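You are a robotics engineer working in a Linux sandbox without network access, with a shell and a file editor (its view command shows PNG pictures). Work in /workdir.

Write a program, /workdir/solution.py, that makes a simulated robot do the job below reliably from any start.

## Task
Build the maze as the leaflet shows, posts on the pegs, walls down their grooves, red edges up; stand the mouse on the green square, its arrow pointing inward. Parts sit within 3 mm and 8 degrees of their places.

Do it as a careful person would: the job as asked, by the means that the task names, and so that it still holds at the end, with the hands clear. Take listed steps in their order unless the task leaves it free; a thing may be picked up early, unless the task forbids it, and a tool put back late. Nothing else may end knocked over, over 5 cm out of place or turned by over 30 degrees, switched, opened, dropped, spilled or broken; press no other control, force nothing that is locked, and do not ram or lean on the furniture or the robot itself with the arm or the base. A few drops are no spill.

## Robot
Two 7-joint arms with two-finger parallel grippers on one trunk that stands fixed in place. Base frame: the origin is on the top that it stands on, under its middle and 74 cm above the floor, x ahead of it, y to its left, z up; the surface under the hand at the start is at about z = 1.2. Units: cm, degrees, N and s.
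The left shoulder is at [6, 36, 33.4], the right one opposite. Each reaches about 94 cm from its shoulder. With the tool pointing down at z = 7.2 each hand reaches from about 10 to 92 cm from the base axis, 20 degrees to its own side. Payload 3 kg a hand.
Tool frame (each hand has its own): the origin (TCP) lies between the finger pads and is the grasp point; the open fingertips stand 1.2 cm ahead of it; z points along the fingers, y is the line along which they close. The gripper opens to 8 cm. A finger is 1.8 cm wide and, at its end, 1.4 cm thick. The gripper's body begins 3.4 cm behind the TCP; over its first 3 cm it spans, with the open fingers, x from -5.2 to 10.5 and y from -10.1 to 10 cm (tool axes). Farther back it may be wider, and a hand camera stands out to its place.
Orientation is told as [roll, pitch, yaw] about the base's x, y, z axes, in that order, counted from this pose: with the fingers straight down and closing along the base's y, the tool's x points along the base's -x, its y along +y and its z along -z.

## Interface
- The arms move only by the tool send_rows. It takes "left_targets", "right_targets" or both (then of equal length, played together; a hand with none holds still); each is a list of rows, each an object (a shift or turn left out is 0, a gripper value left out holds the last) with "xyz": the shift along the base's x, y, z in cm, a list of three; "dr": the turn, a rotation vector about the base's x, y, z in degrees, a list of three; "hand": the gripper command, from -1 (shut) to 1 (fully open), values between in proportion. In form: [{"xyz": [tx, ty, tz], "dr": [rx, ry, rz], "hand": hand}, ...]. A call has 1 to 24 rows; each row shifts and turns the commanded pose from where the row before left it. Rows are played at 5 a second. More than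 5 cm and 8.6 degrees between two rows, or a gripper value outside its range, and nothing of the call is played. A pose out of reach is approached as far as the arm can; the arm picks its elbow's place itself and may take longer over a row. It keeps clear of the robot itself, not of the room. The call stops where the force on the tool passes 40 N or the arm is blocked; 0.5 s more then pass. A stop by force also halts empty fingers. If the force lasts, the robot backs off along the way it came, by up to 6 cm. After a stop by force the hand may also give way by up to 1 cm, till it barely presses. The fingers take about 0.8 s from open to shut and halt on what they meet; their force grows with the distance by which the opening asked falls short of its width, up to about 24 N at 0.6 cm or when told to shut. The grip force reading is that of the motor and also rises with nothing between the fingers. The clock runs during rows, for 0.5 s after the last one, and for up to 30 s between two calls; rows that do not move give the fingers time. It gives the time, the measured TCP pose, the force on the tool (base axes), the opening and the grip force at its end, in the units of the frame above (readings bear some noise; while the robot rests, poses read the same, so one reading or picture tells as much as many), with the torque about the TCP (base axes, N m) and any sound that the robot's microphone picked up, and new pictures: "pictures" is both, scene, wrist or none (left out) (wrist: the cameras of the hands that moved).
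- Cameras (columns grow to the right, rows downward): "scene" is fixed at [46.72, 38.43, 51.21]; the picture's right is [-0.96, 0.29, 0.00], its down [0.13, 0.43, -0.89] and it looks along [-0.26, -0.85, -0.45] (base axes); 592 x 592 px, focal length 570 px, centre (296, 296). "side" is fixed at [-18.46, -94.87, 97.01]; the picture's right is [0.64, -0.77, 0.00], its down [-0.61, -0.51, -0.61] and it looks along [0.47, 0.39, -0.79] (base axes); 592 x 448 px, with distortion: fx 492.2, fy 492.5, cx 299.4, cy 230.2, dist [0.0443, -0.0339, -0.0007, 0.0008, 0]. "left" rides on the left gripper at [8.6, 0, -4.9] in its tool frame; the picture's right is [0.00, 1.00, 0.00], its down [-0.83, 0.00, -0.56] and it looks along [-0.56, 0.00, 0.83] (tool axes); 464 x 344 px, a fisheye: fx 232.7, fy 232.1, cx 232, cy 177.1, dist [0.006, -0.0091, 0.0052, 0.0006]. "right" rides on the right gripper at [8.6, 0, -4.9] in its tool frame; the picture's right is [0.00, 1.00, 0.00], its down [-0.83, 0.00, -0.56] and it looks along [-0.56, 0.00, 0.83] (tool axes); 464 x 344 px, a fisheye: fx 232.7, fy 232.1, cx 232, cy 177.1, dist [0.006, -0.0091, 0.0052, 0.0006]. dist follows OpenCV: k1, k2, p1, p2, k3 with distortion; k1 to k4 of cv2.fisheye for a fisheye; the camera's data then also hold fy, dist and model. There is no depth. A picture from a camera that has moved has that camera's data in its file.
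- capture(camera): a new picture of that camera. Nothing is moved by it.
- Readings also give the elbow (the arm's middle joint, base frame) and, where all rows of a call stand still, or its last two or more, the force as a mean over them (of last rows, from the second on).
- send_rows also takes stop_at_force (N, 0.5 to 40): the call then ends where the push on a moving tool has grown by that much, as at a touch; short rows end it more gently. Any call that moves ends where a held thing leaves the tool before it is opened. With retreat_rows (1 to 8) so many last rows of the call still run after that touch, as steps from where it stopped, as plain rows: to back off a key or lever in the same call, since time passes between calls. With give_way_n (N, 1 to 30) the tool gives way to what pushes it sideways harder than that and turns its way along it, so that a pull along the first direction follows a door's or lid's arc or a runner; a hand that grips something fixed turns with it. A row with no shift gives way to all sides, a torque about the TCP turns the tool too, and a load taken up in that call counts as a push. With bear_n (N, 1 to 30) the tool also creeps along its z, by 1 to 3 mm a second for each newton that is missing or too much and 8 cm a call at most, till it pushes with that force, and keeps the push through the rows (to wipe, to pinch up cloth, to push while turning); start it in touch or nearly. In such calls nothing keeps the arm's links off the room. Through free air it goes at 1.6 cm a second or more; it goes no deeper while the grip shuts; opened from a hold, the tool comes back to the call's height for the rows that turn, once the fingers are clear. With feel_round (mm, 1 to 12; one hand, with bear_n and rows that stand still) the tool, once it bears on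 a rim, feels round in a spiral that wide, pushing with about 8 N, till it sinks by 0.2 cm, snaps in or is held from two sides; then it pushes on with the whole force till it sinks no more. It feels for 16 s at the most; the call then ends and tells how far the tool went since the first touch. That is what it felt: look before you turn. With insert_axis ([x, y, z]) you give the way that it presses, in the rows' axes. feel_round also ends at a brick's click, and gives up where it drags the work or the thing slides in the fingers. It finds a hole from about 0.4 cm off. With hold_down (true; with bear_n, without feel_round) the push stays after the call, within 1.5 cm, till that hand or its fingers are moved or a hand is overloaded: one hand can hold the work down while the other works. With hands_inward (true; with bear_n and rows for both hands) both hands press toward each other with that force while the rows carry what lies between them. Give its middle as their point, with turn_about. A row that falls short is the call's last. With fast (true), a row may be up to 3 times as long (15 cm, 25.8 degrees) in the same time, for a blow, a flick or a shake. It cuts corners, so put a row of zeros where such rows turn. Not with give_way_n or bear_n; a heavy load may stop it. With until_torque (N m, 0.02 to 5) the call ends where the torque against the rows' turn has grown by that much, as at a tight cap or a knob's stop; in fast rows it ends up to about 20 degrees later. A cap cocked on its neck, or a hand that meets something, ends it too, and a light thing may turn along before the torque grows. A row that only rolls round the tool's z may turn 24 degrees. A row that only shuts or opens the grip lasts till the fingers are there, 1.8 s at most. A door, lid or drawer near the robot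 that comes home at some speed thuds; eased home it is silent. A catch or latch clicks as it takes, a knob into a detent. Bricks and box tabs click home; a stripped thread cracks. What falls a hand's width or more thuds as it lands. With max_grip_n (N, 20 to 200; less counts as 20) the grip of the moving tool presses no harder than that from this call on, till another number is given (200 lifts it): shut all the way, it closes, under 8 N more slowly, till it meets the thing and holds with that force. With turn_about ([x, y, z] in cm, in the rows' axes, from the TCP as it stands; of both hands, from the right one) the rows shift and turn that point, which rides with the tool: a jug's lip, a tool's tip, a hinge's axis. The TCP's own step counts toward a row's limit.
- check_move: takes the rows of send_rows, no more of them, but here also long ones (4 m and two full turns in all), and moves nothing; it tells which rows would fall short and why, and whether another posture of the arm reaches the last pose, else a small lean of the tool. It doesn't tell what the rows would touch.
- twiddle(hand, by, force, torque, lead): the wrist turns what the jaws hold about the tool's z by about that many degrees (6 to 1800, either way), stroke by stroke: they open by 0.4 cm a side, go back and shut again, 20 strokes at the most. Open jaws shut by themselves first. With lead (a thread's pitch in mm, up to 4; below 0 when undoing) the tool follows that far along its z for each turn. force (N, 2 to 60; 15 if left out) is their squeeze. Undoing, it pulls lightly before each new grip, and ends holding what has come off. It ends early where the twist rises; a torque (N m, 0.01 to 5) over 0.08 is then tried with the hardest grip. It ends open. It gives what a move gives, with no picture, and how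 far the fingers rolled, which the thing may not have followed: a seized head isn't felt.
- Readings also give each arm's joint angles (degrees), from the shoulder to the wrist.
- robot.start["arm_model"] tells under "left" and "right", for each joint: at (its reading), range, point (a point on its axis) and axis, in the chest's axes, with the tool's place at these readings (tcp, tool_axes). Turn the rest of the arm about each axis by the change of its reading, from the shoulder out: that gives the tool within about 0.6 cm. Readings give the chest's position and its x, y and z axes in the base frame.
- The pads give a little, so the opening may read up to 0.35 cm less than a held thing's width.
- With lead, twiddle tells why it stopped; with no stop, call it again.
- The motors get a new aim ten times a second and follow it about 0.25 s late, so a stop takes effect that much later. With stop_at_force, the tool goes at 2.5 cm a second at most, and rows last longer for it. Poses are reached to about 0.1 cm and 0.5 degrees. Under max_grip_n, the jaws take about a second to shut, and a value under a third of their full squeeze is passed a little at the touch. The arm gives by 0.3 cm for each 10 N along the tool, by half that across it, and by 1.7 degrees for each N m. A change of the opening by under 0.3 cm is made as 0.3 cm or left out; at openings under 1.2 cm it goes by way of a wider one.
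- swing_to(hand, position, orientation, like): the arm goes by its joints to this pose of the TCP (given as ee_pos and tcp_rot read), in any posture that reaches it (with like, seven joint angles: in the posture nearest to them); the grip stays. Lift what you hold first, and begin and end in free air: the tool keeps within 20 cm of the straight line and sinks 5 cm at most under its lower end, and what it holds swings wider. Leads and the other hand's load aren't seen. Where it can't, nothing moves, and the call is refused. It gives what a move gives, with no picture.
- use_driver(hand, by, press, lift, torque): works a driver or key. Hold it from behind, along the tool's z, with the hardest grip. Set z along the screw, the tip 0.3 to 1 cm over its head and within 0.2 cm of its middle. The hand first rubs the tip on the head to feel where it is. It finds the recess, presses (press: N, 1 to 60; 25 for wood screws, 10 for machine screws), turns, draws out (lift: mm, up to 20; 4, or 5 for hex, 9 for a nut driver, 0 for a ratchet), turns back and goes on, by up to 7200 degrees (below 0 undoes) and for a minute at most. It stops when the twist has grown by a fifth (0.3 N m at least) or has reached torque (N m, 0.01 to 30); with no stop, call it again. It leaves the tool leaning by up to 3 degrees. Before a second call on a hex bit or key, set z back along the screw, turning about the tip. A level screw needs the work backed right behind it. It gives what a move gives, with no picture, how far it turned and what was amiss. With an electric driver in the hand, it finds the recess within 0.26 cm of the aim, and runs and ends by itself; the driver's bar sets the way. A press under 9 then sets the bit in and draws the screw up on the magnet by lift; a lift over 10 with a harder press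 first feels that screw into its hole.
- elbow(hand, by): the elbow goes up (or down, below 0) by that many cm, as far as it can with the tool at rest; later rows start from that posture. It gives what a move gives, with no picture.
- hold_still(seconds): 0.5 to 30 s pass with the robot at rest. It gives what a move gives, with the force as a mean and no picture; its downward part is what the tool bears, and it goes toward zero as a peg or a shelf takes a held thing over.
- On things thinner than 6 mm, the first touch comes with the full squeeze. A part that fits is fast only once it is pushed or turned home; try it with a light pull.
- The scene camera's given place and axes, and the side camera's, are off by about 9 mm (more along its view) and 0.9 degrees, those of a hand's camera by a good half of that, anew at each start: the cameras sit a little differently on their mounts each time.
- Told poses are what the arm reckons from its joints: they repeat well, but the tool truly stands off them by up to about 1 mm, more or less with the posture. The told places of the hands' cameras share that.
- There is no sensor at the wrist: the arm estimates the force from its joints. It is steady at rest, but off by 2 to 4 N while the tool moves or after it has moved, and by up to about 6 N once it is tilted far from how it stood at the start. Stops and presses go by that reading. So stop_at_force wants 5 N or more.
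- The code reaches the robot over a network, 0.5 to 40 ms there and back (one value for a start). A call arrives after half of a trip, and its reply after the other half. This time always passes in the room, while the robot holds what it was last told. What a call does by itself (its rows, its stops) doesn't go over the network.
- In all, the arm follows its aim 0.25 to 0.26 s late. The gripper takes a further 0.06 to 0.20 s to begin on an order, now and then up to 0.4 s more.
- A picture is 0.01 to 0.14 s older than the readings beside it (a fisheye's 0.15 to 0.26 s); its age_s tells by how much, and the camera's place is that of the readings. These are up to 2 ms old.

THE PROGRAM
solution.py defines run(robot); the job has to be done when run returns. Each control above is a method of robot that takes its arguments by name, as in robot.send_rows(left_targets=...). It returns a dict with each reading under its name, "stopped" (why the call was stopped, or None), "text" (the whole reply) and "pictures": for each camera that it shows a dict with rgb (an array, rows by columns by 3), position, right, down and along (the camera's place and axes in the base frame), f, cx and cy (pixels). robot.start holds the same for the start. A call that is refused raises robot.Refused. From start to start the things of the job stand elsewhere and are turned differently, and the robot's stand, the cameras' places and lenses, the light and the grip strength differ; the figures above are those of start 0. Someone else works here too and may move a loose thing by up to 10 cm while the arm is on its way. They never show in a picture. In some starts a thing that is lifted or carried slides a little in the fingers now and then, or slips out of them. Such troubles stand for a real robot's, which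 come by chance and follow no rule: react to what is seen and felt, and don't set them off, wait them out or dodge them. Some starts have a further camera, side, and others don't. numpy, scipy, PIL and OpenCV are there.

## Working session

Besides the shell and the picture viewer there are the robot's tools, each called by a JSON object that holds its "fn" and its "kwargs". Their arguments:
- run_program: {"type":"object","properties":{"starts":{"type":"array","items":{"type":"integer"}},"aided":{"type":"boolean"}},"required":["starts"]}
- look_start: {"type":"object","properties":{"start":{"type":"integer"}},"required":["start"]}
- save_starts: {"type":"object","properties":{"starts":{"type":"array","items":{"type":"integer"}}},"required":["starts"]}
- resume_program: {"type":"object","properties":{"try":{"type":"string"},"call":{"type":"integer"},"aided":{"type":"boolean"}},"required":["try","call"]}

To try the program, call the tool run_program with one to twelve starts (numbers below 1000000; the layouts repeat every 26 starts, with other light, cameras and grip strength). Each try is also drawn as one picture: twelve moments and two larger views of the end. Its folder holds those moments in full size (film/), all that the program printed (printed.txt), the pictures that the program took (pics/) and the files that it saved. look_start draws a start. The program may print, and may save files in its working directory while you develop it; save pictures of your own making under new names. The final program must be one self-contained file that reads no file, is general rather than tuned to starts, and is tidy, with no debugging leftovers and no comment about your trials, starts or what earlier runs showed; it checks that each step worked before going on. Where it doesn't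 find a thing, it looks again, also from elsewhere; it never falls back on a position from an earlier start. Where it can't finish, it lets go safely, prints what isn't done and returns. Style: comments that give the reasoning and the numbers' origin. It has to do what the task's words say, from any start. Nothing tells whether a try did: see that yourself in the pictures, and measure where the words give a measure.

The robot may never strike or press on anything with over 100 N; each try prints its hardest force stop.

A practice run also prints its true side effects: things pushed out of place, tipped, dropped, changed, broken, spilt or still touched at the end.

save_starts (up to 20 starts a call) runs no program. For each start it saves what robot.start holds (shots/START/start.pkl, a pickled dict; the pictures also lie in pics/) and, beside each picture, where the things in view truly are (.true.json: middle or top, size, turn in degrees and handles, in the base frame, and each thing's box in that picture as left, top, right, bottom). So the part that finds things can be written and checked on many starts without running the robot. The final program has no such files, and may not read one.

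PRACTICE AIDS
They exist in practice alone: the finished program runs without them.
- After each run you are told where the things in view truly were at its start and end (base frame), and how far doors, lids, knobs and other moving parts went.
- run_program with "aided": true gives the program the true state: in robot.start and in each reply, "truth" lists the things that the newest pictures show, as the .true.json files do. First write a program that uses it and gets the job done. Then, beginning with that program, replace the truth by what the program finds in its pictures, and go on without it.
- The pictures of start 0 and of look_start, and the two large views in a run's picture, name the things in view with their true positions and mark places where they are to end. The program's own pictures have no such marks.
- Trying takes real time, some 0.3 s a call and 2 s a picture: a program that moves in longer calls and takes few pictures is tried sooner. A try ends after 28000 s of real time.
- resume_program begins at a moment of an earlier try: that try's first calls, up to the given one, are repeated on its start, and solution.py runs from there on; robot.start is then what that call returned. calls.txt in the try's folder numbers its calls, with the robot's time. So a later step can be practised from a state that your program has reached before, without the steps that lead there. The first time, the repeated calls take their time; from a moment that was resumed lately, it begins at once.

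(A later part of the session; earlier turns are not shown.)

```bash
cd /workdir && cat src/90_work.py
```

```text
# ---------------------------------------------------------------------------
# Taking parts up and putting them in
# ---------------------------------------------------------------------------

ENTRY = {'post': PEG[1], 'wall': HEIGHT, 'mouse': 0.0}  # how high a part's foot is where it meets its peg or grooves
PROBES = [(0, 0), (0, 0), (0, 0.1), (0, -0.1), (0.1, 0), (-0.1, 0)]  # a tongue has about this much play in its groove


class Fitter(Planner):

    def __init__(self, robot):
        super().__init__(robot)
        self.heading = None  # (arm, the tool's pose that it is on its way to)

    def head_for(self, way):
        self.heading = way.arm, way.end
        self.go(way.arm, way.postures)

    def lower(self, arm, tool, height, force):
        """Straight down till the tool is this high over a pose, or is stopped by this force."""
        return arm.move(shift(z=tool[2, 3] + height - arm.tool[2, 3]) @ arm.tool, 0.15, stop_at_force=force)

    def let_go(self, arm, frame):
        """Releases the held part, which is then at frame."""
        held, arm.held = arm.held, None
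        part = Loose(held.kind, frame)
        self.room.loose.append(part)
        arm.jaws(arm.opening + SLACK)
        arm.rise(arm.tool[2, 3] + HOVER - 1)
        return part

    # -- taking up --

    def find_again(self, arm, part):
        """A close look at a part and what is round it; someone may have moved it."""
        view = arm.look()
        self.observe(arm, view)
        if part in self.room.loose:
            blockers = self.room.blockers(arm) + self.room.things([part])[1:]
            frame, share = (fit_standing(view, part.kind, part.frame, self.room.blockers(arm)) if part.standing else
                            fit_fallen([view], part.kind, part.frame, blockers, 0.1))
            note('again', untwist(inv(part.frame) @ frame).round(2), round(share, 2)) #DEV
            if share > (0.5 if part.standing else 0.3):
                part.frame, part.seen_from = frame, norm(frame[:3, 3] - view.camera[:3, 3])
                return
            self.lose(part)
        raise Failed(f'a {part.kind} is no longer where it was')

    def fetch(self, move):
        arm, part, grip = move.fetch.arm, move.part, move.grip
        part.escapes += 1
        self.calibrate(arm)
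        arm.jaws(grip.opening)
        self.head_for(move.fetch)
        self.find_again(arm, part)
        frame = nearest_alike(part.kind, part.frame, move.fetch.frame)
        tool, halfway, hover = (frame @ pose(place=height * grip.out) @ grip.coming for height in (0, HOVER / 2, HOVER))
        if apart(frame, move.fetch.frame) > 1.5 or angle_between(frame, move.fetch.frame) > 12:
            raise Failed(f'the {part.kind} has been moved')
        cost, _ = self.space(arm).descent([tool, halfway], arm.hand(grip.opening), 0.05, 0.3)
        if cost == np.inf or not arm.can_reach(tool):
            raise Failed(f'the {part.kind} cannot be taken as planned')
        try:
            # The fingertips may just touch the floor beside a flat part.
            if not arm.move(halfway) or not arm.move(tool, 0.5, stop_at_force=8) and arm.tool[2, 3] > tool[2, 3] + 0.25:
                raise Failed(f'the fingers met something on their way down to a {part.kind}')
            arm.jaws(0)
            # Pads that come askew mostly turn a post to suit them, but they may also catch it by its corners.
            caught = part.kind == 'post' and grip.skewed and grip.width + 0.2 < arm.opening < grip.opening - 0.8
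            if abs(arm.opening - grip.width) > 0.4 and not caught:
                arm.jaws(grip.opening)
                raise Failed(f'the fingers did not close on the {part.kind}')
            self.room.loose.remove(part)
            arm.held = Held(grip, grip.width, grip.coming) if caught else Held(grip, arm.opening, grip.holding)
        finally:
            arm.move(hover, 1.5)
        arm.rise(FLOOR + HEIGHT + 1.5 + tool[2, 3] - apply(frame, CLOUD[part.kind])[:, 2].min())

    def sight_held(self, arm, view):
        """Reads from a picture how a part sits in an arm's fingers by now; tells whether it shows."""
        held = arm.held
        frame, share, slid = fit_held(view, held, arm.tool)
        if share > 0.35:
            held.frame = frame
            if slid:
                held.expected, held.slid = frame, True
        return share > 0.35

    # -- putting in --

    def aim(self, arm, place, height, short):
        """Brings the held part to this height over a place on the board; returns the tool's pose that seats it.

        Part and board are measured in one picture, so the errors of arm and camera cancel."""
        for _ in range(3):
            view = arm.look()
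            if not self.sight_held(arm, view):
                raise Failed(f'the {arm.held.kind} does not show in the fingers as it should')
            board = self.sight_board(arm, view, near=place)
            tool = (self.room.board if board is None else board) @ place @ inv(arm.held.frame)
            steady = apart(tool, arm.tool) < 0.4 and angle_between(tool, arm.tool) < 2.5
            line = [shift(z=each) @ tool for each in (short, HOVER / 2)]
            if not steady and self.space(arm).descent(line, arm.hand(arm.held.width + SLACK), 0, 0.3)[0] == np.inf:
                self.heading = None
                raise Failed(f'the {arm.held.kind} has slid too far in the fingers')
            arm.move(shift(z=height + 1.2 * (not steady)) @ tool)
            if steady:
                return tool
        raise Failed(f'the {arm.held.kind} does not keep still')

    def went_in(self, arm, seated, height):
        """Whether a picture shows the held part level and less than this high over its seat."""
        self.sight_held(arm, arm.look())
        off = untwist(inv(seated) @ arm.tool @ arm.held.frame)
        note('engaged?', off.round(2)) #DEV
        return off[2] < height and norm(off[3:]) < 2.5

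    def engage(self, arm, tool, short):
        """Lowers the held post on its peg or wall into its grooves, till it is about short of the tool's
        pose that seats it; tells whether it went in. That pose is returned too, as the part may slide."""
        held, entry = arm.held, ENTRY[arm.held.kind]
        seated = tool @ held.frame
        # Feeling round presses with 8 N, which would swivel a wall that is held off its middle.
        if not self.lower(arm, tool, entry - 0.5, 6) and abs(held.grip.base[0, 3]) < 0.5:
            note('blocked', (arm.tool[:3, 3] - tool[:3, 3]).round(3)) #DEV
            arm.play_rows([{}], bear_n=8, feel_round=3, insert_axis=[0, 0, -1])
            note('FEEL', (arm.tool[:3, 3] - tool[:3, 3]).round(3)) #DEV
        if not self.went_in(arm, seated, entry - 0.3):
            return False, tool
        tool = seated @ inv(held.frame)
        if arm.tool[2, 3] > tool[2, 3] + short + 0.4:
            self.lower(arm, tool, short + 0.3, 12)
        # A wall that has caught on a post with one end swivels with hardly any force.
        if held.kind == 'wall' and (short or held.slid):
            return self.went_in(arm, seated, short + 0.8), seated @ inv(held.frame)
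        return arm.tool[2, 3] < tool[2, 3] + 0.8, tool

    def insert(self, way, slot):
        arm, place, kind = way.arm, inv(self.room.board) @ way.frame, slot[0]
        self.head_for(way)
        for attempt, probe in enumerate(PROBES):
            tool = self.aim(arm, place, ENTRY[kind] + 0.5, way.short)
            doubtful = kind == 'wall' and arm.held.slid
            arm.settle(shift(z=ENTRY[kind] + 0.3) @ tool @ arm.held.frame @ shift(*probe) @ inv(arm.held.frame))
            done, tool = (True, tool) if kind == 'mouse' else self.engage(arm, tool, way.short)
            if done:
                if not way.short:
                    self.lower(arm, tool, -0.2, 7)
                note('seated', (arm.tool[:3, 3] - tool[:3, 3]).round(3)) #DEV
                felt = arm.tool[2, 3] < tool[2, 3] + 0.15
                return self.confirm(arm, self.let_go(arm, self.room.board @ place), slot, felt)
            arm.rise(tool[2, 3] + ENTRY[kind] + 2)
            if doubtful:
                # One picture tells the place of a wall that has slid only to about 0.4 cm; it is better taken anew.
                self.heading = self.heading if attempt else None
                break
        raise Failed(f'the {kind} does not go in')

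    def confirm(self, arm, part, slot, felt):
        """Measures how a released part sits in its slot. It counts as built with 0.05 cm (the free-standing
        mouse with 0.1 cm) and 3 degrees to spare on the task's limits; otherwise it stays a loose part.

        Pegs and grooves leave a part free only to sit high, and a wall also to slant. A picture
        from above tells that poorly, so if the hand has felt the part at its seat, this is tried first."""
        view = arm.look()
        place = nearest_alike(part.kind, seat(slot), inv(self.room.board) @ part.frame)
        board = self.sight_board(arm, view, near=place)
        there = (self.room.board if board is None else board) @ place
        free = [(0, (0.4, 0.4, 0.02, 0.1, 0.1, 5))]
        seated = [(0, (0.08, 0.05, 0.02, 0.3, 0.3, 1.5))]
        high = [(height, (0.08, 0.05, 0.4, 1, 3, 1.5)) for height in np.linspace(0, HEIGHT, 7)]
        for guesses in [free] if part.kind == 'mouse' else [seated, high] if felt else [high]:
            frame, share = max((fit([view], TOP_EDGES[part.kind], there @ shift(z=height), spread, (6, 4, 3, 2, 2))
                                for height, spread in guesses), key=lambda result: result[1])
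            off = untwist(inv(there) @ frame)
            note('result', slot, off.round(2), round(share, 2), felt) #DEV
            if share > 0.45 and norm(off[:3]) < (0.2 if part.kind == 'mouse' else 0.25) and norm(off[3:]) < 5:
                self.room.loose.remove(part)
                self.room.built.append(slot)
                return
        if share > 0.45:
            part.frame = self.room.board @ place @ twist(off)
        else:
            self.lose(part)

    def reach_down(self, arm, tool):
        """Brings the fingers to 0.8 cm over a pose."""
        if not arm.move(shift(z=0.8) @ tool, 1.0, stop_at_force=8):
            raise Failed('the fingers met something on their way down')

    def press_home(self, part, slot):
        """Presses on a part where it is highest, which also tells its height; the mouse is only looked at again."""
        part.presses += 1
        reach = 2.5 * (part.kind == 'wall' and abs(part.frame[2, 0]) > 0.02) * np.sign(part.frame[2, 0])
        top = apply(part.frame, (reach, 0, TALL[part.kind]))
        top[2] = max(top[2], FLOOR + HEIGHT)
        way = self.touch(part, [top]).fetch
        if way and part.kind != 'mouse':
            home = shift(z=FLOOR + HEIGHT - top[2]) @ way.end
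            way.arm.jaws(0)
            self.head_for(way)
            self.reach_down(way.arm, way.end)
            self.lower(way.arm, home, -0.3, 15)
            felt = way.arm.tool[2, 3] < home[2, 3] + 0.2
            way.arm.rise(way.end[2, 3] + HOVER - 2)
            return self.confirm(way.arm, part, slot, felt)
        # Seen from its side, a wall does show its height.
        facing = yaw_of(part.frame) + np.array([90, -90, 60, -60, 120, -120])
        options = [(cost + self.handicap(arm), arm, postures) for arm in self.arms
                   for cost, _, postures in self.outlooks(arm, part.middle, 24, facing, (34,))]
        for _, arm, postures in sorted(options, key=lambda option: option[0])[:1]:
            self.calibrate(arm)
            self.go(arm, postures)
            self.confirm(arm, part, slot, False)

    # -- putting right --

    def shove(self, move):
        """Pushes a part along, or drags it under the fingertips; then it has to be found anew."""
        arm, part, planned = move.fetch.arm, move.part, move.part.frame
        self.calibrate(arm)
        arm.jaws(0)
        self.head_for(move.fetch)
        self.observe(arm, arm.look())
        if part not in self.room.loose or apart(part.frame, planned) > 0.7:
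            raise Failed(f'the {part.kind} has been moved')
        tool = part.frame @ inv(planned) @ move.fetch.end
        self.reach_down(arm, tool)
        self.room.mishaps.append(self.heading)  # if it does not follow, another stroke is tried
        self.lose(part)
        self.lower(arm, tool, 0 if move.beside else -0.6, 6)
        if move.beside:
            arm.move(pose(place=move.stroke) @ tool, 0.4, stop_at_force=10)
            arm.move(pose(place=-0.7 * move.stroke / norm(move.stroke)) @ arm.tool)
        else:
            # The force reading may be 4 N off.
            arm.play_rows([{}] * 5 + arm.rows_to(pose(place=move.stroke) @ arm.tool, 0.5),
                          bear_n=8, insert_axis=[0, 0, -1])

    def set_down(self, way):
        arm = way.arm
        self.head_for(way)
        view = arm.look()
        self.sight_held(arm, view)
        self.observe(arm, view)
        if Boxes(self.room.things()).distance(apply(way.frame, CLOUD[arm.held.kind][::5])).min() < 0.5:
            raise Failed('the spot is no longer free')
        tool = way.frame @ inv(arm.held.frame)
        if arm.move(shift(z=1.5) @ tool, 1.0, stop_at_force=8):
            self.lower(arm, tool, -1.2, 5)
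        if arm.blocked:
            raise Failed(f'the {arm.side} arm was blocked on its way down')
        note('set down', (arm.tool[:3, 3] - tool[:3, 3]).round(3)) #DEV
        self.let_go(arm, way.frame)

    def hand_over(self, giver, grip, gives, takes):
        """The other hand takes the giver's part by its top."""
        taker = self.other(giver)
        self.heading = giver, giver.links(gives)[0][0]
        taker.jaws(grip.opening + 1)
        self.go(giver, gives)
        self.travel(taker, takes)
        try:
            for back in (6, 3):
                tool = giver.tool @ giver.held.frame @ shift(z=back) @ grip.holding
                if not taker.can_reach(tool) or not taker.move(tool, 1.5, stop_at_force=8):
                    raise Failed('the hands cannot meet')
                view = taker.look()
                giver.read(taker.reading)
                self.sight_held(giver, view)
            tool = giver.tool @ giver.held.frame @ grip.holding
            if (hands_apart((giver.tool, giver.opening), (tool, taker.opening)) < 0
                    or not taker.move(tool, 0.5, stop_at_force=8)):
                raise Failed('the hands are in each other\'s way')
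            taker.jaws(0)
            if abs(taker.opening - grip.width) > 0.4:
                taker.jaws(grip.opening + 1)
                raise Failed(f'the other hand did not close on the {grip.kind}')
            width, giver.held, taker.held = giver.held.width, None, Held(grip, taker.opening, grip.holding)
            giver.jaws(width + SLACK)
        finally:
            leaving = giver if taker.held else taker
            leaving.move(leaving.tool @ shift(z=-STAND_OFF), 1.5)

    def put_away(self, arm, slot):
        """Gets a held part a step nearer to standing upright on a free spot."""
        held = arm.held
        way = self.staging(arm, np.eye(4), slot) if held.frame[2, 2] < -0.4 else None
        if not way and held.offers < 3:
            held.offers += 1
            self.calibrate(self.other(arm))
            meeting = self.meeting(arm)
            if meeting:
                return self.hand_over(arm, *meeting)
        way = way or self.staging(arm, laid_flat(held.kind, inv(held.grip.base) @ held.grip.holding @ held.frame), slot)
        if not way:
            raise Failed(f'there is no free spot for the {held.kind}')
        self.set_down(way)


# ---------------------------------------------------------------------------
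# The job
# ---------------------------------------------------------------------------

class Builder(Fitter):

    def clear_hands(self):
        """Up into free air, wherever a step has left them."""
        for arm in self.arms:
            arm.rise(ALOFT + 0.5)

    def step(self, slot):
        """Does the next thing that filling a slot calls for."""
        room = self.room
        self.heading = None
        self.clear_hands()
        for arm in self.arms:
            if arm.held:
                note('PUT AWAY', arm.side, arm.held.kind) #DEV
                return self.put_away(arm, slot)
        if self.hints:
            return self.search()
        for part in room.loose:
            if (part.kind == slot[0] and part.frame[2, 2] > 0.95 and part.presses < 2
                    and apart(part.frame, room.board @ seat(slot)) < 0.5):
                return self.press_home(part, slot)
        move = next((move for move in self.moves(slot) if move.part), None)
        if move is None:
            # Nothing seems possible: look again, and give what went wrong before another chance.
            note('NO PLAN', [(part.kind, part.middle.round(1)) for part in room.loose]) #DEV
            room.mishaps.clear()
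            for part in [part for part in room.loose if part.kind == slot[0]]:
                self.lose(part)
            self.hints.append(room.board[:3, 3])
            raise Stuck(f'no {slot[0]} is within reach')
        note('PLAN', slot, move.fetch.arm.side, move.part.kind, move.part.middle.round(1), move.grip.name if move.grip else ('PUSH' if move.beside else 'DRAG', move.stroke.round(1), untwist(move.fetch.end @ DOWN).round(1)), round(move.cost, 2), 'direct short %.1f' % move.bring.short if move.bring else 'relay') #DEV
        if move.grip is None:
            return self.shove(move)
        self.fetch(move)
        if move.bring:
            self.insert(move.bring, slot)

    def fill(self, slot):
        """Works on a slot till its part is seen to sit there. That takes one to three steps
        where all goes well; the limits leave room for several recoveries, but not for endless ones."""
        dead_ends = 0
        for _ in range(40):
            try:
                self.step(slot)
            except Slipped as loss:
                note('LOSS', loss, untwist(loss.frame).round(1)) #DEV
                print(f'Searching: {loss}.')
                self.hints.append(loss.frame[:3, 3])
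                if self.heading and norm(self.heading[1][:3, 3] - loss.frame[:3, 3]) < HOVER:
                    self.room.mishaps.append(self.heading)  # so near to its place it may have caught on something
            except Stuck:
                dead_ends += 1
                if dead_ends > 2:
                    raise
            except Failed as fault:
                note('FAULT', fault) #DEV
                print(f'Trying again: {fault}.')
                if self.heading:
                    self.room.mishaps.append(self.heading)
            if slot in self.room.built:
                return
        raise Failed(f'the {slot[0]} would not go in')

    def build(self):
        arm = self.locate_board()
        self.calibrate(arm)
        self.locate_leaflet(arm)
        self.search()
        for step in LEAFLET:
            for slot in self.order(step):
                self.fill(slot)

    def retire(self):
        """Leaves the hands empty and clear."""
        for arm in self.arms:
            with contextlib.suppress(Failed, Slipped):
                if arm.held:
                    arm.move(shift(z=-arm.tool[2, 3]) @ arm.tool, 0.5, stop_at_force=6)
                    self.let_go(arm, arm.tool @ arm.held.frame)
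                self.clear_hands()
                self.park(arm)


def run(robot):
    builder = Builder(robot)
    try:
        builder.build()
    except Exception as fault:  # whatever it was, the hands have to end empty and clear
        import traceback; note(traceback.format_exc()) #DEV
        undone = [slot for step in LEAFLET for slot in step if slot not in builder.room.built]
        print(f'Not finished: {fault}. Still to be put in:',
              ', '.join(f'{kind} at {places}' for kind, *places in undone))
    builder.retire()
```

```bash
cd /workdir && cat src/80_plan.py
```

```text
# ---------------------------------------------------------------------------
# Grips
# ---------------------------------------------------------------------------

HOVER = 6.5  # over a grip's pose: a held part's foot then passes 1.7 cm over the rim
SLACK = 0.7  # how much wider than a part the fingers open to let it go
STAND_OFF = 15.0  # how far from the part a hand begins and ends a handover


def tip_depth(tilt, roll=0):
    """How far the lowest corner of a pad lies under the TCP."""
    return 1.2 * np.cos(np.radians(tilt)) + 0.9 * abs(np.sin(np.radians(tilt))) + abs(roll) / 20


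@functools.cache
def on_its_tips(tilt, roll):
    """The pose of a tool that stands on the lowest corners of its shut fingers."""
    tool = turn('x', roll) @ turn('y', tilt) @ DOWN
    corners = apply(tool, list(itertools.product((-0.9, 0.9), (-1.4, 1.4), (1.2,))))
    return pose(place=-corners[corners[:, 2] < corners[:, 2].min() + 0.01].mean(0)) @ tool


class Grip:
    """How a hand holds a part. The TCP is at base in the part's frame, whose y is the line on
    which the fingers close; the hand is tilted about that line (above 0 the camera goes up).
    Where nothing else reaches, it may come rolled and skewed; the closing pads then turn
    the part to suit them. up is upward in the part's frame."""

    def __init__(self, kind, base, tilt=0, roll=0, skew=0, cost=0, up=Z):
        self.kind, self.base, self.upright = kind, base, base[2, 2] > 0.99
        # A hand is tilted far to reach in beside an arm's base, so it comes and goes on a slant.
        self.out = up + 0.6 * (tilt > 30) * (base @ turn('z', skew))[:3, 0]
        self.skewed = skew != 0
        self.holding = base @ turn('y', tilt) @ DOWN
        coming = base @ turn('z', skew) @ turn('x', roll) @ turn('y', tilt) @ DOWN
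        low, high = self.between(self.holding, (0,), 0)
        self.width = high - low
        # The fingers pass the part with 0.5 cm to spare, all the way down.
        low, high = self.between(coming, np.arange(0, HEIGHT, 0.6), 0.25)
        self.coming, self.opening = coming @ shift(y=(low + high) / 2), high - low + 1.0
        self.cost = cost + abs(tilt) / 30 + abs(roll) / 15 + abs(skew) / 20
        self.name = (base[:3, 3].round(1).tolist(), base[:3, 1].round().tolist(), round(tilt), round(roll), round(skew)) #DEV

    def between(self, tool, heights, margin):
        """From where to where along the closing line the part lies in the fingers' way; backward if nowhere."""
        tools = [pose(place=height * self.out) @ tool for height in heights]
        x, y, z = np.vstack([apply(inv(each), CLOUD[self.kind]) for each in tools]).T
        met = y[(np.abs(x) < 0.9 + margin) & (z < 1.2 + margin)]
        return met.min(initial=8), met.max(initial=-8)


def upright_grip(kind, offset, tilt, roll=0, skew=0):
    """The pads cover the upper half of a post or wall; a little less where the box on the hand's back comes low."""
    return Grip(kind, shift(offset, 0, 2.8 + max(tilt - 40, 0) / 100), tilt, roll, skew, abs(offset) / 3)


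def mouse_grips(tilt, roll=0, skew=0):
    """By its block from before and behind, by its wheels, or from nose to tail. At the block the
    fingertips stay 0.35 cm over the chips, so as to open clear of them."""
    return [Grip('mouse', flat(x, 0, side + flip, clear + tip_depth(tilt, roll)), tilt, roll, skew, cost)
            for flip in (0, 180)
            for x, clear, side, cost in ((BLOCK_AT, 1.05, 90, 0), (BLOCK_AT, 0.5, 0, 0.3), (0, 0.17, 90, 1.5))]


def by_cost(grips):
    return sorted((grip for grip in grips if grip.width > 0.5 and grip.opening <= 8), key=lambda grip: grip.cost)


@functools.cache
def fine_grips(kind):
    """Those that are exact enough to build with."""
    tilts = (0, 12, -10, 24)
    if kind == 'mouse':
        return by_cost(grip for tilt in tilts for grip in mouse_grips(tilt))
    if kind == 'post':
        return by_cost(upright_grip(kind, 0, tilt) for tilt in tilts)
    # A wall right before an arm's base can be put in only from the side, held by its very end.
    sideways = [(3, 36), (3.6, 48), (3.9, 60)]
    return by_cost(upright_grip(kind, *each) for each in list(itertools.product((0, 1.8, -1.8, 3), tilts)) + sideways)


@functools.cache
def rough_grips(kind):
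    """All those that will do to move an upright part to a handier place."""
    dice, tilts = np.random.default_rng(0), (0, 12, -10, 24, -22, 36, 48, 60)
    if kind == 'mouse':
        return by_cost(grip for each in itertools.product(tilts, (0, 12, -12), (0, 18, -18))
                       for grip in mouse_grips(*each))
    # Tilted far, the pads reach 1.5 cm past the TCP, which may then stay short of the part.
    offsets, short, most = ((0, 1.8, -1.8, 3, -3, 3.9, -3.9), 4.4, 48) if kind == 'wall' else ((0,), 1.1, 35)
    square = list(itertools.product(offsets, tilts))
    slanted = [(*each, dice.choice((0, dice.uniform(-26, 26))), dice.uniform(-most, most)) for each in square * 28]
    # With so little of it between them, pads that come much askew squeeze the part out.
    shallow = itertools.product((short,), (48, 60), (0,), range(-18, 19, 3))
    return by_cost(upright_grip(kind, *each) for each in itertools.chain(square, slanted, shallow))


def fallen_grips(kind, frame):
    """Grips for a part that lies anyhow: across each of its axes that is about level, as deep as may be."""
    up, grips, points = frame[2, :3], [], CLOUD[kind]
    if kind == 'mouse':
        # By its wheels, either way; its tapered nose gives a hold only from above or below.
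        wheels = points[np.abs(points[:, 0] - BLOCK_AT) < BLOCK_HALF]
        lines = [(Y, AXLE, wheels, 2), (Z, AXLE, wheels, 2)] + [(X, NONE, points, 3)] * int(abs(up[2]) > 0.85)
        shares = (0,)
    else:
        lines = [(axis, HEIGHT / 2 * Z, points, 2) for axis in (X, Y, Z)[kind == 'wall':]]
        shares = (0, 0.55, -0.55, 0.8, -0.8)
    for (axis, middle, body, cost), sign in itertools.product(lines, (1, -1)):
        if abs(axis @ up) > 0.75:
            continue
        along = np.cross(sign * axis, up) / norm(np.cross(axis, up))
        level = pose(np.array([along, sign * axis, np.cross(along, sign * axis)]).T, middle)
        x, _, z = apply(inv(level), body).T
        slope = np.degrees(np.arcsin(sign * axis @ up))
        rolls = (0, 14, -14) if abs(slope) < 8 else (0, -slope / 2, -slope)
        for share, tilt, roll, depth in itertools.product(shares, (0, 20, -16, 36), rolls, (2, 1.4, 0.83, 0.6)):
            offset = share * x.max()
            height = z[np.abs(x - offset) < 0.6].max() - depth + tip_depth(tilt)
            grips.append(Grip(kind, level @ shift(offset, 0, height), tilt, roll, 0,
                              cost + 2.5 * max(1.4 - depth, 0) + abs(share), up))
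    return by_cost(grips)


@functools.lru_cache(500)
def taking_grips(given):
    """The upright grips by which the other hand can take over a part that one holds by the
    given grip, as (cost, grip)."""
    found, kind, tilts = [], given.kind, (0, 15, 30, -12, -24)
    # 0.3 cm higher than for building, which leaves the other fingers room on a post.
    grips = ([grip for tilt in tilts for grip in mouse_grips(tilt)] if kind == 'mouse' else
             [Grip(kind, turn('z', angle) @ shift(offset, 0, 3.1), tilt, cost=abs(offset) / 3) for tilt in tilts
              for offset in ((1.8, -1.8, 3, -3, 0) if kind == 'wall' else (0,)) for angle in ALIKE[kind]])
    for grip in grips:
        moments = ([((given.holding, given.width), (shift(z=back) @ grip.holding, grip.opening + 1))
                    for back in (0, 1.5, 4, 8)]
                   + [((given.holding @ shift(z=-back), given.width + SLACK), (grip.holding, grip.width))
                      for back in (0, 1.5, 4, 8)])
        gap = np.inf
        for moment in moments:
            gap = min(gap, hands_apart(*moment)) if gap > 0.2 else 0
        if gap > 0.2:
            found.append((grip.cost / 2 + 3 * max(0.9 - gap, 0), grip))
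    return sorted(found, key=lambda each: each[0])


# ---------------------------------------------------------------------------
# Choosing a part, an arm and a grip
# ---------------------------------------------------------------------------

class Way:
    """A straight way down for a hand that stands at tool in a part's frame, upright or along out in that
    frame. Of the part's like poses it takes the one that suits the arm best; it may have to end short of it."""

    def __init__(self, space, frame, tool, opening, turns=(0,), shorts=(0,), out=None):
        self.arm, self.cost, self.frame, self.postures, self.short = space.arm, np.inf, frame, [], 0
        for short, angle in itertools.product(shorts, turns):
            if short < self.cost:
                turned = frame @ turn('z', angle)
                up = Z if out is None else turned[:3, :3] @ out
                # On a slant, the hand may meet things that are clear of it at either end.
                heights = (short, HOVER / 2, HOVER) if norm(up[:2]) < 0.1 else np.linspace(short, HOVER, 7)
                line = [pose(place=height * up) @ turned @ tool for height in heights]
                cost, postures = space.descent(line, self.arm.hand(opening))
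                if cost + short < self.cost:
                    self.cost, self.frame, self.postures, self.short = cost + short, turned, postures, short
        self.end = shift(z=self.short) @ self.frame @ tool


class Move:
    """What is done next with a part. The hand goes down the way fetch. With a grip it takes the part,
    to a slot if there is a way bring; without one it makes a stroke, from beside the part or on its top."""

    def __init__(self, cost=np.inf, part=None, fetch=None, grip=None, bring=None, stroke=None, beside=False):
        self.cost, self.part, self.fetch, self.grip, self.bring = cost, part, fetch, grip, bring
        self.stroke, self.beside = stroke, beside


class Planner(Surveyor):

    def way_to_part(self, space, part, grip):
        turns = ALIKE[part.kind] if part.upright else (0,)
        if grip.skewed:
            swung = apply(grip.coming @ inv(grip.holding), outline(part.kind, np.eye(4)))
            turns = [angle for angle in turns if self.room.off_feet(apply(part.frame @ turn('z', angle), swung)) > 0.3]
        return Way(space, part.frame, grip.coming, grip.opening, turns, out=grip.out)

    def way_to_slot(self, space, slot, tool, width):
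        # A wall that is well in its grooves may be let go early; it slides down by itself.
        shorts = (0, 0.8, 1.4, 2.0) if slot[0] == 'wall' else (0,)
        return Way(space, self.room.board @ seat(slot), tool, width + SLACK, ALIKE[slot[0]], shorts)

    def direct(self, slot, parts, without=(), known=None):
        """The cheapest move of one of these parts straight into a slot. The ways to the slot are kept in known."""
        best, known = Move(), {} if known is None else known
        parts = [part for part in parts if part.upright and part.kind == slot[0]]
        for arm in sorted(self.arms, key=self.handicap):
            space = self.space(arm, without)
            for grip in fine_grips(slot[0]):
                cost = self.handicap(arm) + grip.cost
                if cost >= best.cost or not parts:
                    break
                if (arm, grip) not in known:
                    known[arm, grip] = self.way_to_slot(space, slot, grip.holding, grip.width)
                bring = known[arm, grip]
                for part in parts:
                    if cost + bring.cost < best.cost:
                        fetch = self.way_to_part(space, part, grip)
                        if cost + bring.cost + fetch.cost < best.cost:
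                            best = Move(cost + bring.cost + fetch.cost, part, fetch, grip, bring)
        return best

    def pick(self, parts, without=(), ceiling=np.inf):
        """The cheapest way to take up one of these parts at all; the search ends at a ceiling of the cost."""
        best = Move(ceiling)
        for part in parts:
            grips = rough_grips(part.kind) if part.upright else fallen_grips(part.kind, part.frame)
            for arm in self.arms:
                space = self.space(arm, without)
                for grip in grips:
                    cost = self.handicap(arm) + grip.cost
                    if cost >= best.cost:
                        break
                    fetch = self.way_to_part(space, part, grip)
                    cost += fetch.cost
                    if cost < best.cost and not grip.upright:
                        # What the other hand cannot take over will have to be laid down and taken again.
                        cost += min((each for each, _ in taking_grips(grip)), default=6)
                    if cost < best.cost:
                        best = Move(cost, part, fetch, grip)
        return best

    def touch(self, part, points, stroke=NONE, beside=False):
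        """The cheapest way to bring the tips of the shut fingers to one of these points, on a part's
        top or beside it, and to make a stroke from there. The earlier points are preferred."""
        best = Move()
        spaces = [(self.space(arm, [] if beside else [part]), self.space(arm, [part])) for arm in self.arms]
        yaws = np.degrees(np.arctan2(stroke[1], stroke[0])) + np.arange(0, 360, 90 if beside else 30)
        choices = itertools.product((0, 15, -15), (0, 20, 40, 50, 60), enumerate(points), spaces, yaws)
        for roll, tilt, (rank, point), (first, later), yaw in choices:
            # On a part's top, the edge of a tilted finger slips more readily than its flat end.
            cost = self.handicap(first.arm) + (tilt / (28 if beside else 22)) ** 2 + abs(roll) / 7 + rank / 4
            ways, worst = [], 0
            for place in np.linspace(point, point + stroke, 1 + int(np.ceil(norm(stroke) / 1.5))):
                if cost + worst < best.cost:
                    frame = flat(*place[:2], yaw, place[2])
                    ways.append(Way(later if ways else first, frame, on_its_tips(tilt, roll), 0))
                    worst = max(worst, ways[-1].cost)
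            if cost + worst < best.cost:
                best = Move(cost + worst, part, ways[0], stroke=stroke, beside=beside)
        return best

    def slides(self, part):
        """The shifts that a part is free to make on its floor, as (cost, shift); the roomier their end the better."""
        room, options, on_board = self.room, [], self.room.on_board(part.middle)
        around = Boxes(room.things([part])[int(on_board):] + room.blockers())
        bodies = Boxes(room.fixtures())
        points = apply(part.frame, CLOUD[part.kind][::5])

        def gap(slide):
            return min(around.distance(points + slide).min(), room.off_feet(points + slide) - 0.3)

        least = min(gap(NONE), 0.2) - 0.1
        for heading in np.arange(0, 360, 11.25):
            ahead = apply(turn('z', yaw_of(part.frame) + heading), X)
            # A standing wall is so narrow that it topples if it is dragged more than about 25 degrees off its line.
            across = abs(part.frame[:3, 1] @ ahead) * (part.upright and part.kind == 'wall')
            for length in itertools.takewhile(lambda length: gap(length * ahead) > least, np.arange(0.5, 12.5, 0.5)):
                end = part.middle + length * ahead
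                if length in (1.5, 3, 5, 8, 12) and (room.on_board(end) if on_board else room.on_table(end)):
                    roominess = min(gap(length * ahead), 4) + min(bodies.distance(end), 15) / 3
                    options.append((length / 10 + (10 if across > 0.42 else 3 * across) - roominess, length * ahead))
        return sorted(options, key=lambda option: option[0])

    def strokes(self, part, beside):
        """The pushes from beside a part, or else the drags by its top, the most promising first;
        as (move, the part's pose after it)."""
        points, floor = apply(part.frame, CLOUD[part.kind]), self.room.floor(part.middle)
        # Dragged, it follows best if pressed in its middle; of a wall only an end may be within reach.
        offsets = {'post': (0,), 'wall': (0, 2, -2, 3.6, -3.6), 'mouse': (BLOCK_AT,)}[part.kind]
        spots = apply(part.frame, [(x, 0, TALL[part.kind] / 2) for x in offsets])
        tops = [np.r_[spot[:2], points[norm(points[:, :2] - spot[:2]) < 0.9, 2].max()] for spot in spots]
        for cost, slide in self.slides(part)[:40]:
            # For a push the tips come down 2.1 cm behind the part, 0.7 cm clear of it.
            ahead = slide / norm(slide)
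            behind = part.middle + (((points - part.middle) @ ahead).min() - 2.1) * ahead
            starts = [np.r_[(behind + aside * np.cross(Z, ahead))[:2], floor + height]
                      for height in ((0.3, 1.7) if points[:, 2].max() > floor + 3 else (0.3,))
                      for aside in (0, 0.5, -0.5)]
            move = self.touch(part, starts, slide + 0.7 * ahead, beside) if beside else self.touch(part, tops, slide)
            if move.part:
                move.cost += cost + 2 * (not beside)  # a push is surer
                yield move, laid_flat(part.kind, pose(place=slide) @ part.frame, floor)

    def shoving(self, part):
        """A stroke that gets a part out of a tight place: to where it can be taken, or else has more room."""
        best = Move()
        strokes = (itertools.islice(self.strokes(part, beside), 6) for beside in (True, False))
        for move, frame in itertools.chain(*strokes):
            if move.cost < best.cost:
                there = Loose(part.kind, frame)
                onward = self.pick([there], [part], min(best.cost - move.cost, 6 if there.upright else 16))
                move.cost += onward.cost if onward.part else 20
                best = min(best, move, key=lambda each: each.cost)
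        return best

    def moves(self, slot):
        """Moves toward filling a slot, in the order of preference; some may be impossible."""
        room = self.room
        parts = [part for part in room.loose if part.kind == slot[0]]
        others = [part for part in room.loose if part.kind != slot[0]]
        # What has fallen on the board is easiest to get at before more walls stand,
        # and a wall in the open side would fence in what is right before it.
        front = slot[0] == 'wall' and slot[1][1] == slot[2][1] == 0
        strays = [part for part in room.loose
                  if room.on_board(part.middle) or front and apart(part.frame, room.board @ seat(slot)) < 8]
        yield self.direct(slot, [part for part in strays if room.on_board(part.middle)], strays)
        yield self.pick(strays)
        yield from map(self.shoving, strays)
        yield self.direct(slot, parts)
        yield from (self.shoving(part) for part in parts if part.escapes > 3)
        yield self.pick(parts)
        # Parts of other kinds may stand in the way.
        hemmed = self.pick(parts, others).part
        for other in sorted(others, key=lambda other: apart(other.frame, hemmed.frame))[:3] if hemmed else ():
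            yield self.pick([other])
        yield from map(self.shoving, parts)

    def order(self, step):
        """A step's slots, those nearest to an arm's base first: the hand has least room there."""
        return sorted(step, key=lambda slot: min(apart(self.room.board @ seat(slot), pose(place=arm.shoulder))
                                                 for arm in self.arms))

    # -- where a held part can go --

    def spots(self):
        """Free places on the table beside and before the board, the roomiest first."""
        things = Boxes(self.room.things() + self.room.blockers())
        spots = [self.room.board @ shift(x, y) for x in range(-20, 9, 4) for y in range(-44, 45, 4)]
        spots = [(min(things.distance(spot[:3, 3] + Z), self.room.off_feet(spot[:3, 3])), spot)
                 for spot in spots if self.room.on_table(spot[:3, 3])]
        return [spot for room, spot in sorted(spots, key=lambda each: -each[0]) if room > 5.5]

    def staging(self, arm, rest, slot):
        """The way down to a free spot for the held part, resting at rest; or None. A part
        for the slot should be able to go into it from there."""
        held, space, known, options = arm.held, self.space(arm), {}, []
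        for spot in self.spots():
            for yaw in range(0, 360, 45):
                way = Way(space, spot @ turn('z', yaw) @ rest, inv(held.frame), held.width + SLACK)
                if way.cost < np.inf:
                    part = Loose(held.kind, way.frame)
                    onward = self.direct(slot, [part], known=known).cost if part.upright and held.kind == slot[0] else 0
                    options.append((way.cost + min(onward, 100), way))
            if sum(cost < 100 for cost, _ in options) > 20 or len(options) > 200:
                break
        return min(options, key=lambda option: option[0])[1] if options else None

    def meeting(self, giver):
        """Where the other hand can take over the giver's part: its grip, and the postures
        of the giver and of the taker at STAND_OFF; or None."""
        taker, holding, best = self.other(giver), inv(giver.held.frame), (np.inf, None)
        give_space, take_space = self.space(giver), self.space(taker)
        dice = np.random.default_rng(len(self.room.mishaps))
        for grip_cost, grip in taking_grips(giver.held.grip)[:6]:
            # Both hands point down as well as they can, each from its own side.
            ahead, across = grip.holding[:3, 2] + holding[:3, 2], grip.holding[:3, 2] - holding[:3, 2]
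            level = Rotation.align_vectors([np.sign(giver.shoulder[1]) * Y, -Z], [across, ahead + 0.01], [np.inf, 1])[0]
            for _ in range(60):
                middle, askew = dice.uniform((26, -32, 15), (46, 32, 27)), dice.normal(0, (15, 15, 35))
                frame = twist(np.r_[middle, askew]) @ pose(level.as_matrix()) @ shift(z=-HEIGHT / 2)
                # A part that fell from here would be harder to get off the board than off the table.
                cost = grip_cost + middle[2] / 10 + self.room.on_board(middle) + max(2 * (frame @ holding)[2, 2] + 1, 0)
                line = [frame @ holding @ shift(z=-back) for back in (STAND_OFF, STAND_OFF / 2, 0)]
                give_cost, gives = give_space.descent(line, giver.shape(), ALOFT)
                if cost + give_cost < best[0]:
                    line = [frame @ shift(z=back) @ grip.holding for back in (0, STAND_OFF / 2, STAND_OFF)]
                    take_cost, takes = take_space.descent(line, taker.hand(grip.opening), ALOFT)
                    if cost + give_cost + take_cost < best[0]:
                        takes = takes[Space(self.room, taker, gives[0]).link_gaps(takes) > STAND_OFF / 3]
                        if len(takes):
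                            best = cost + give_cost + take_cost, (grip, gives[:1], takes)
        note('meeting cost', best[0]) #DEV
        return best[1]
```

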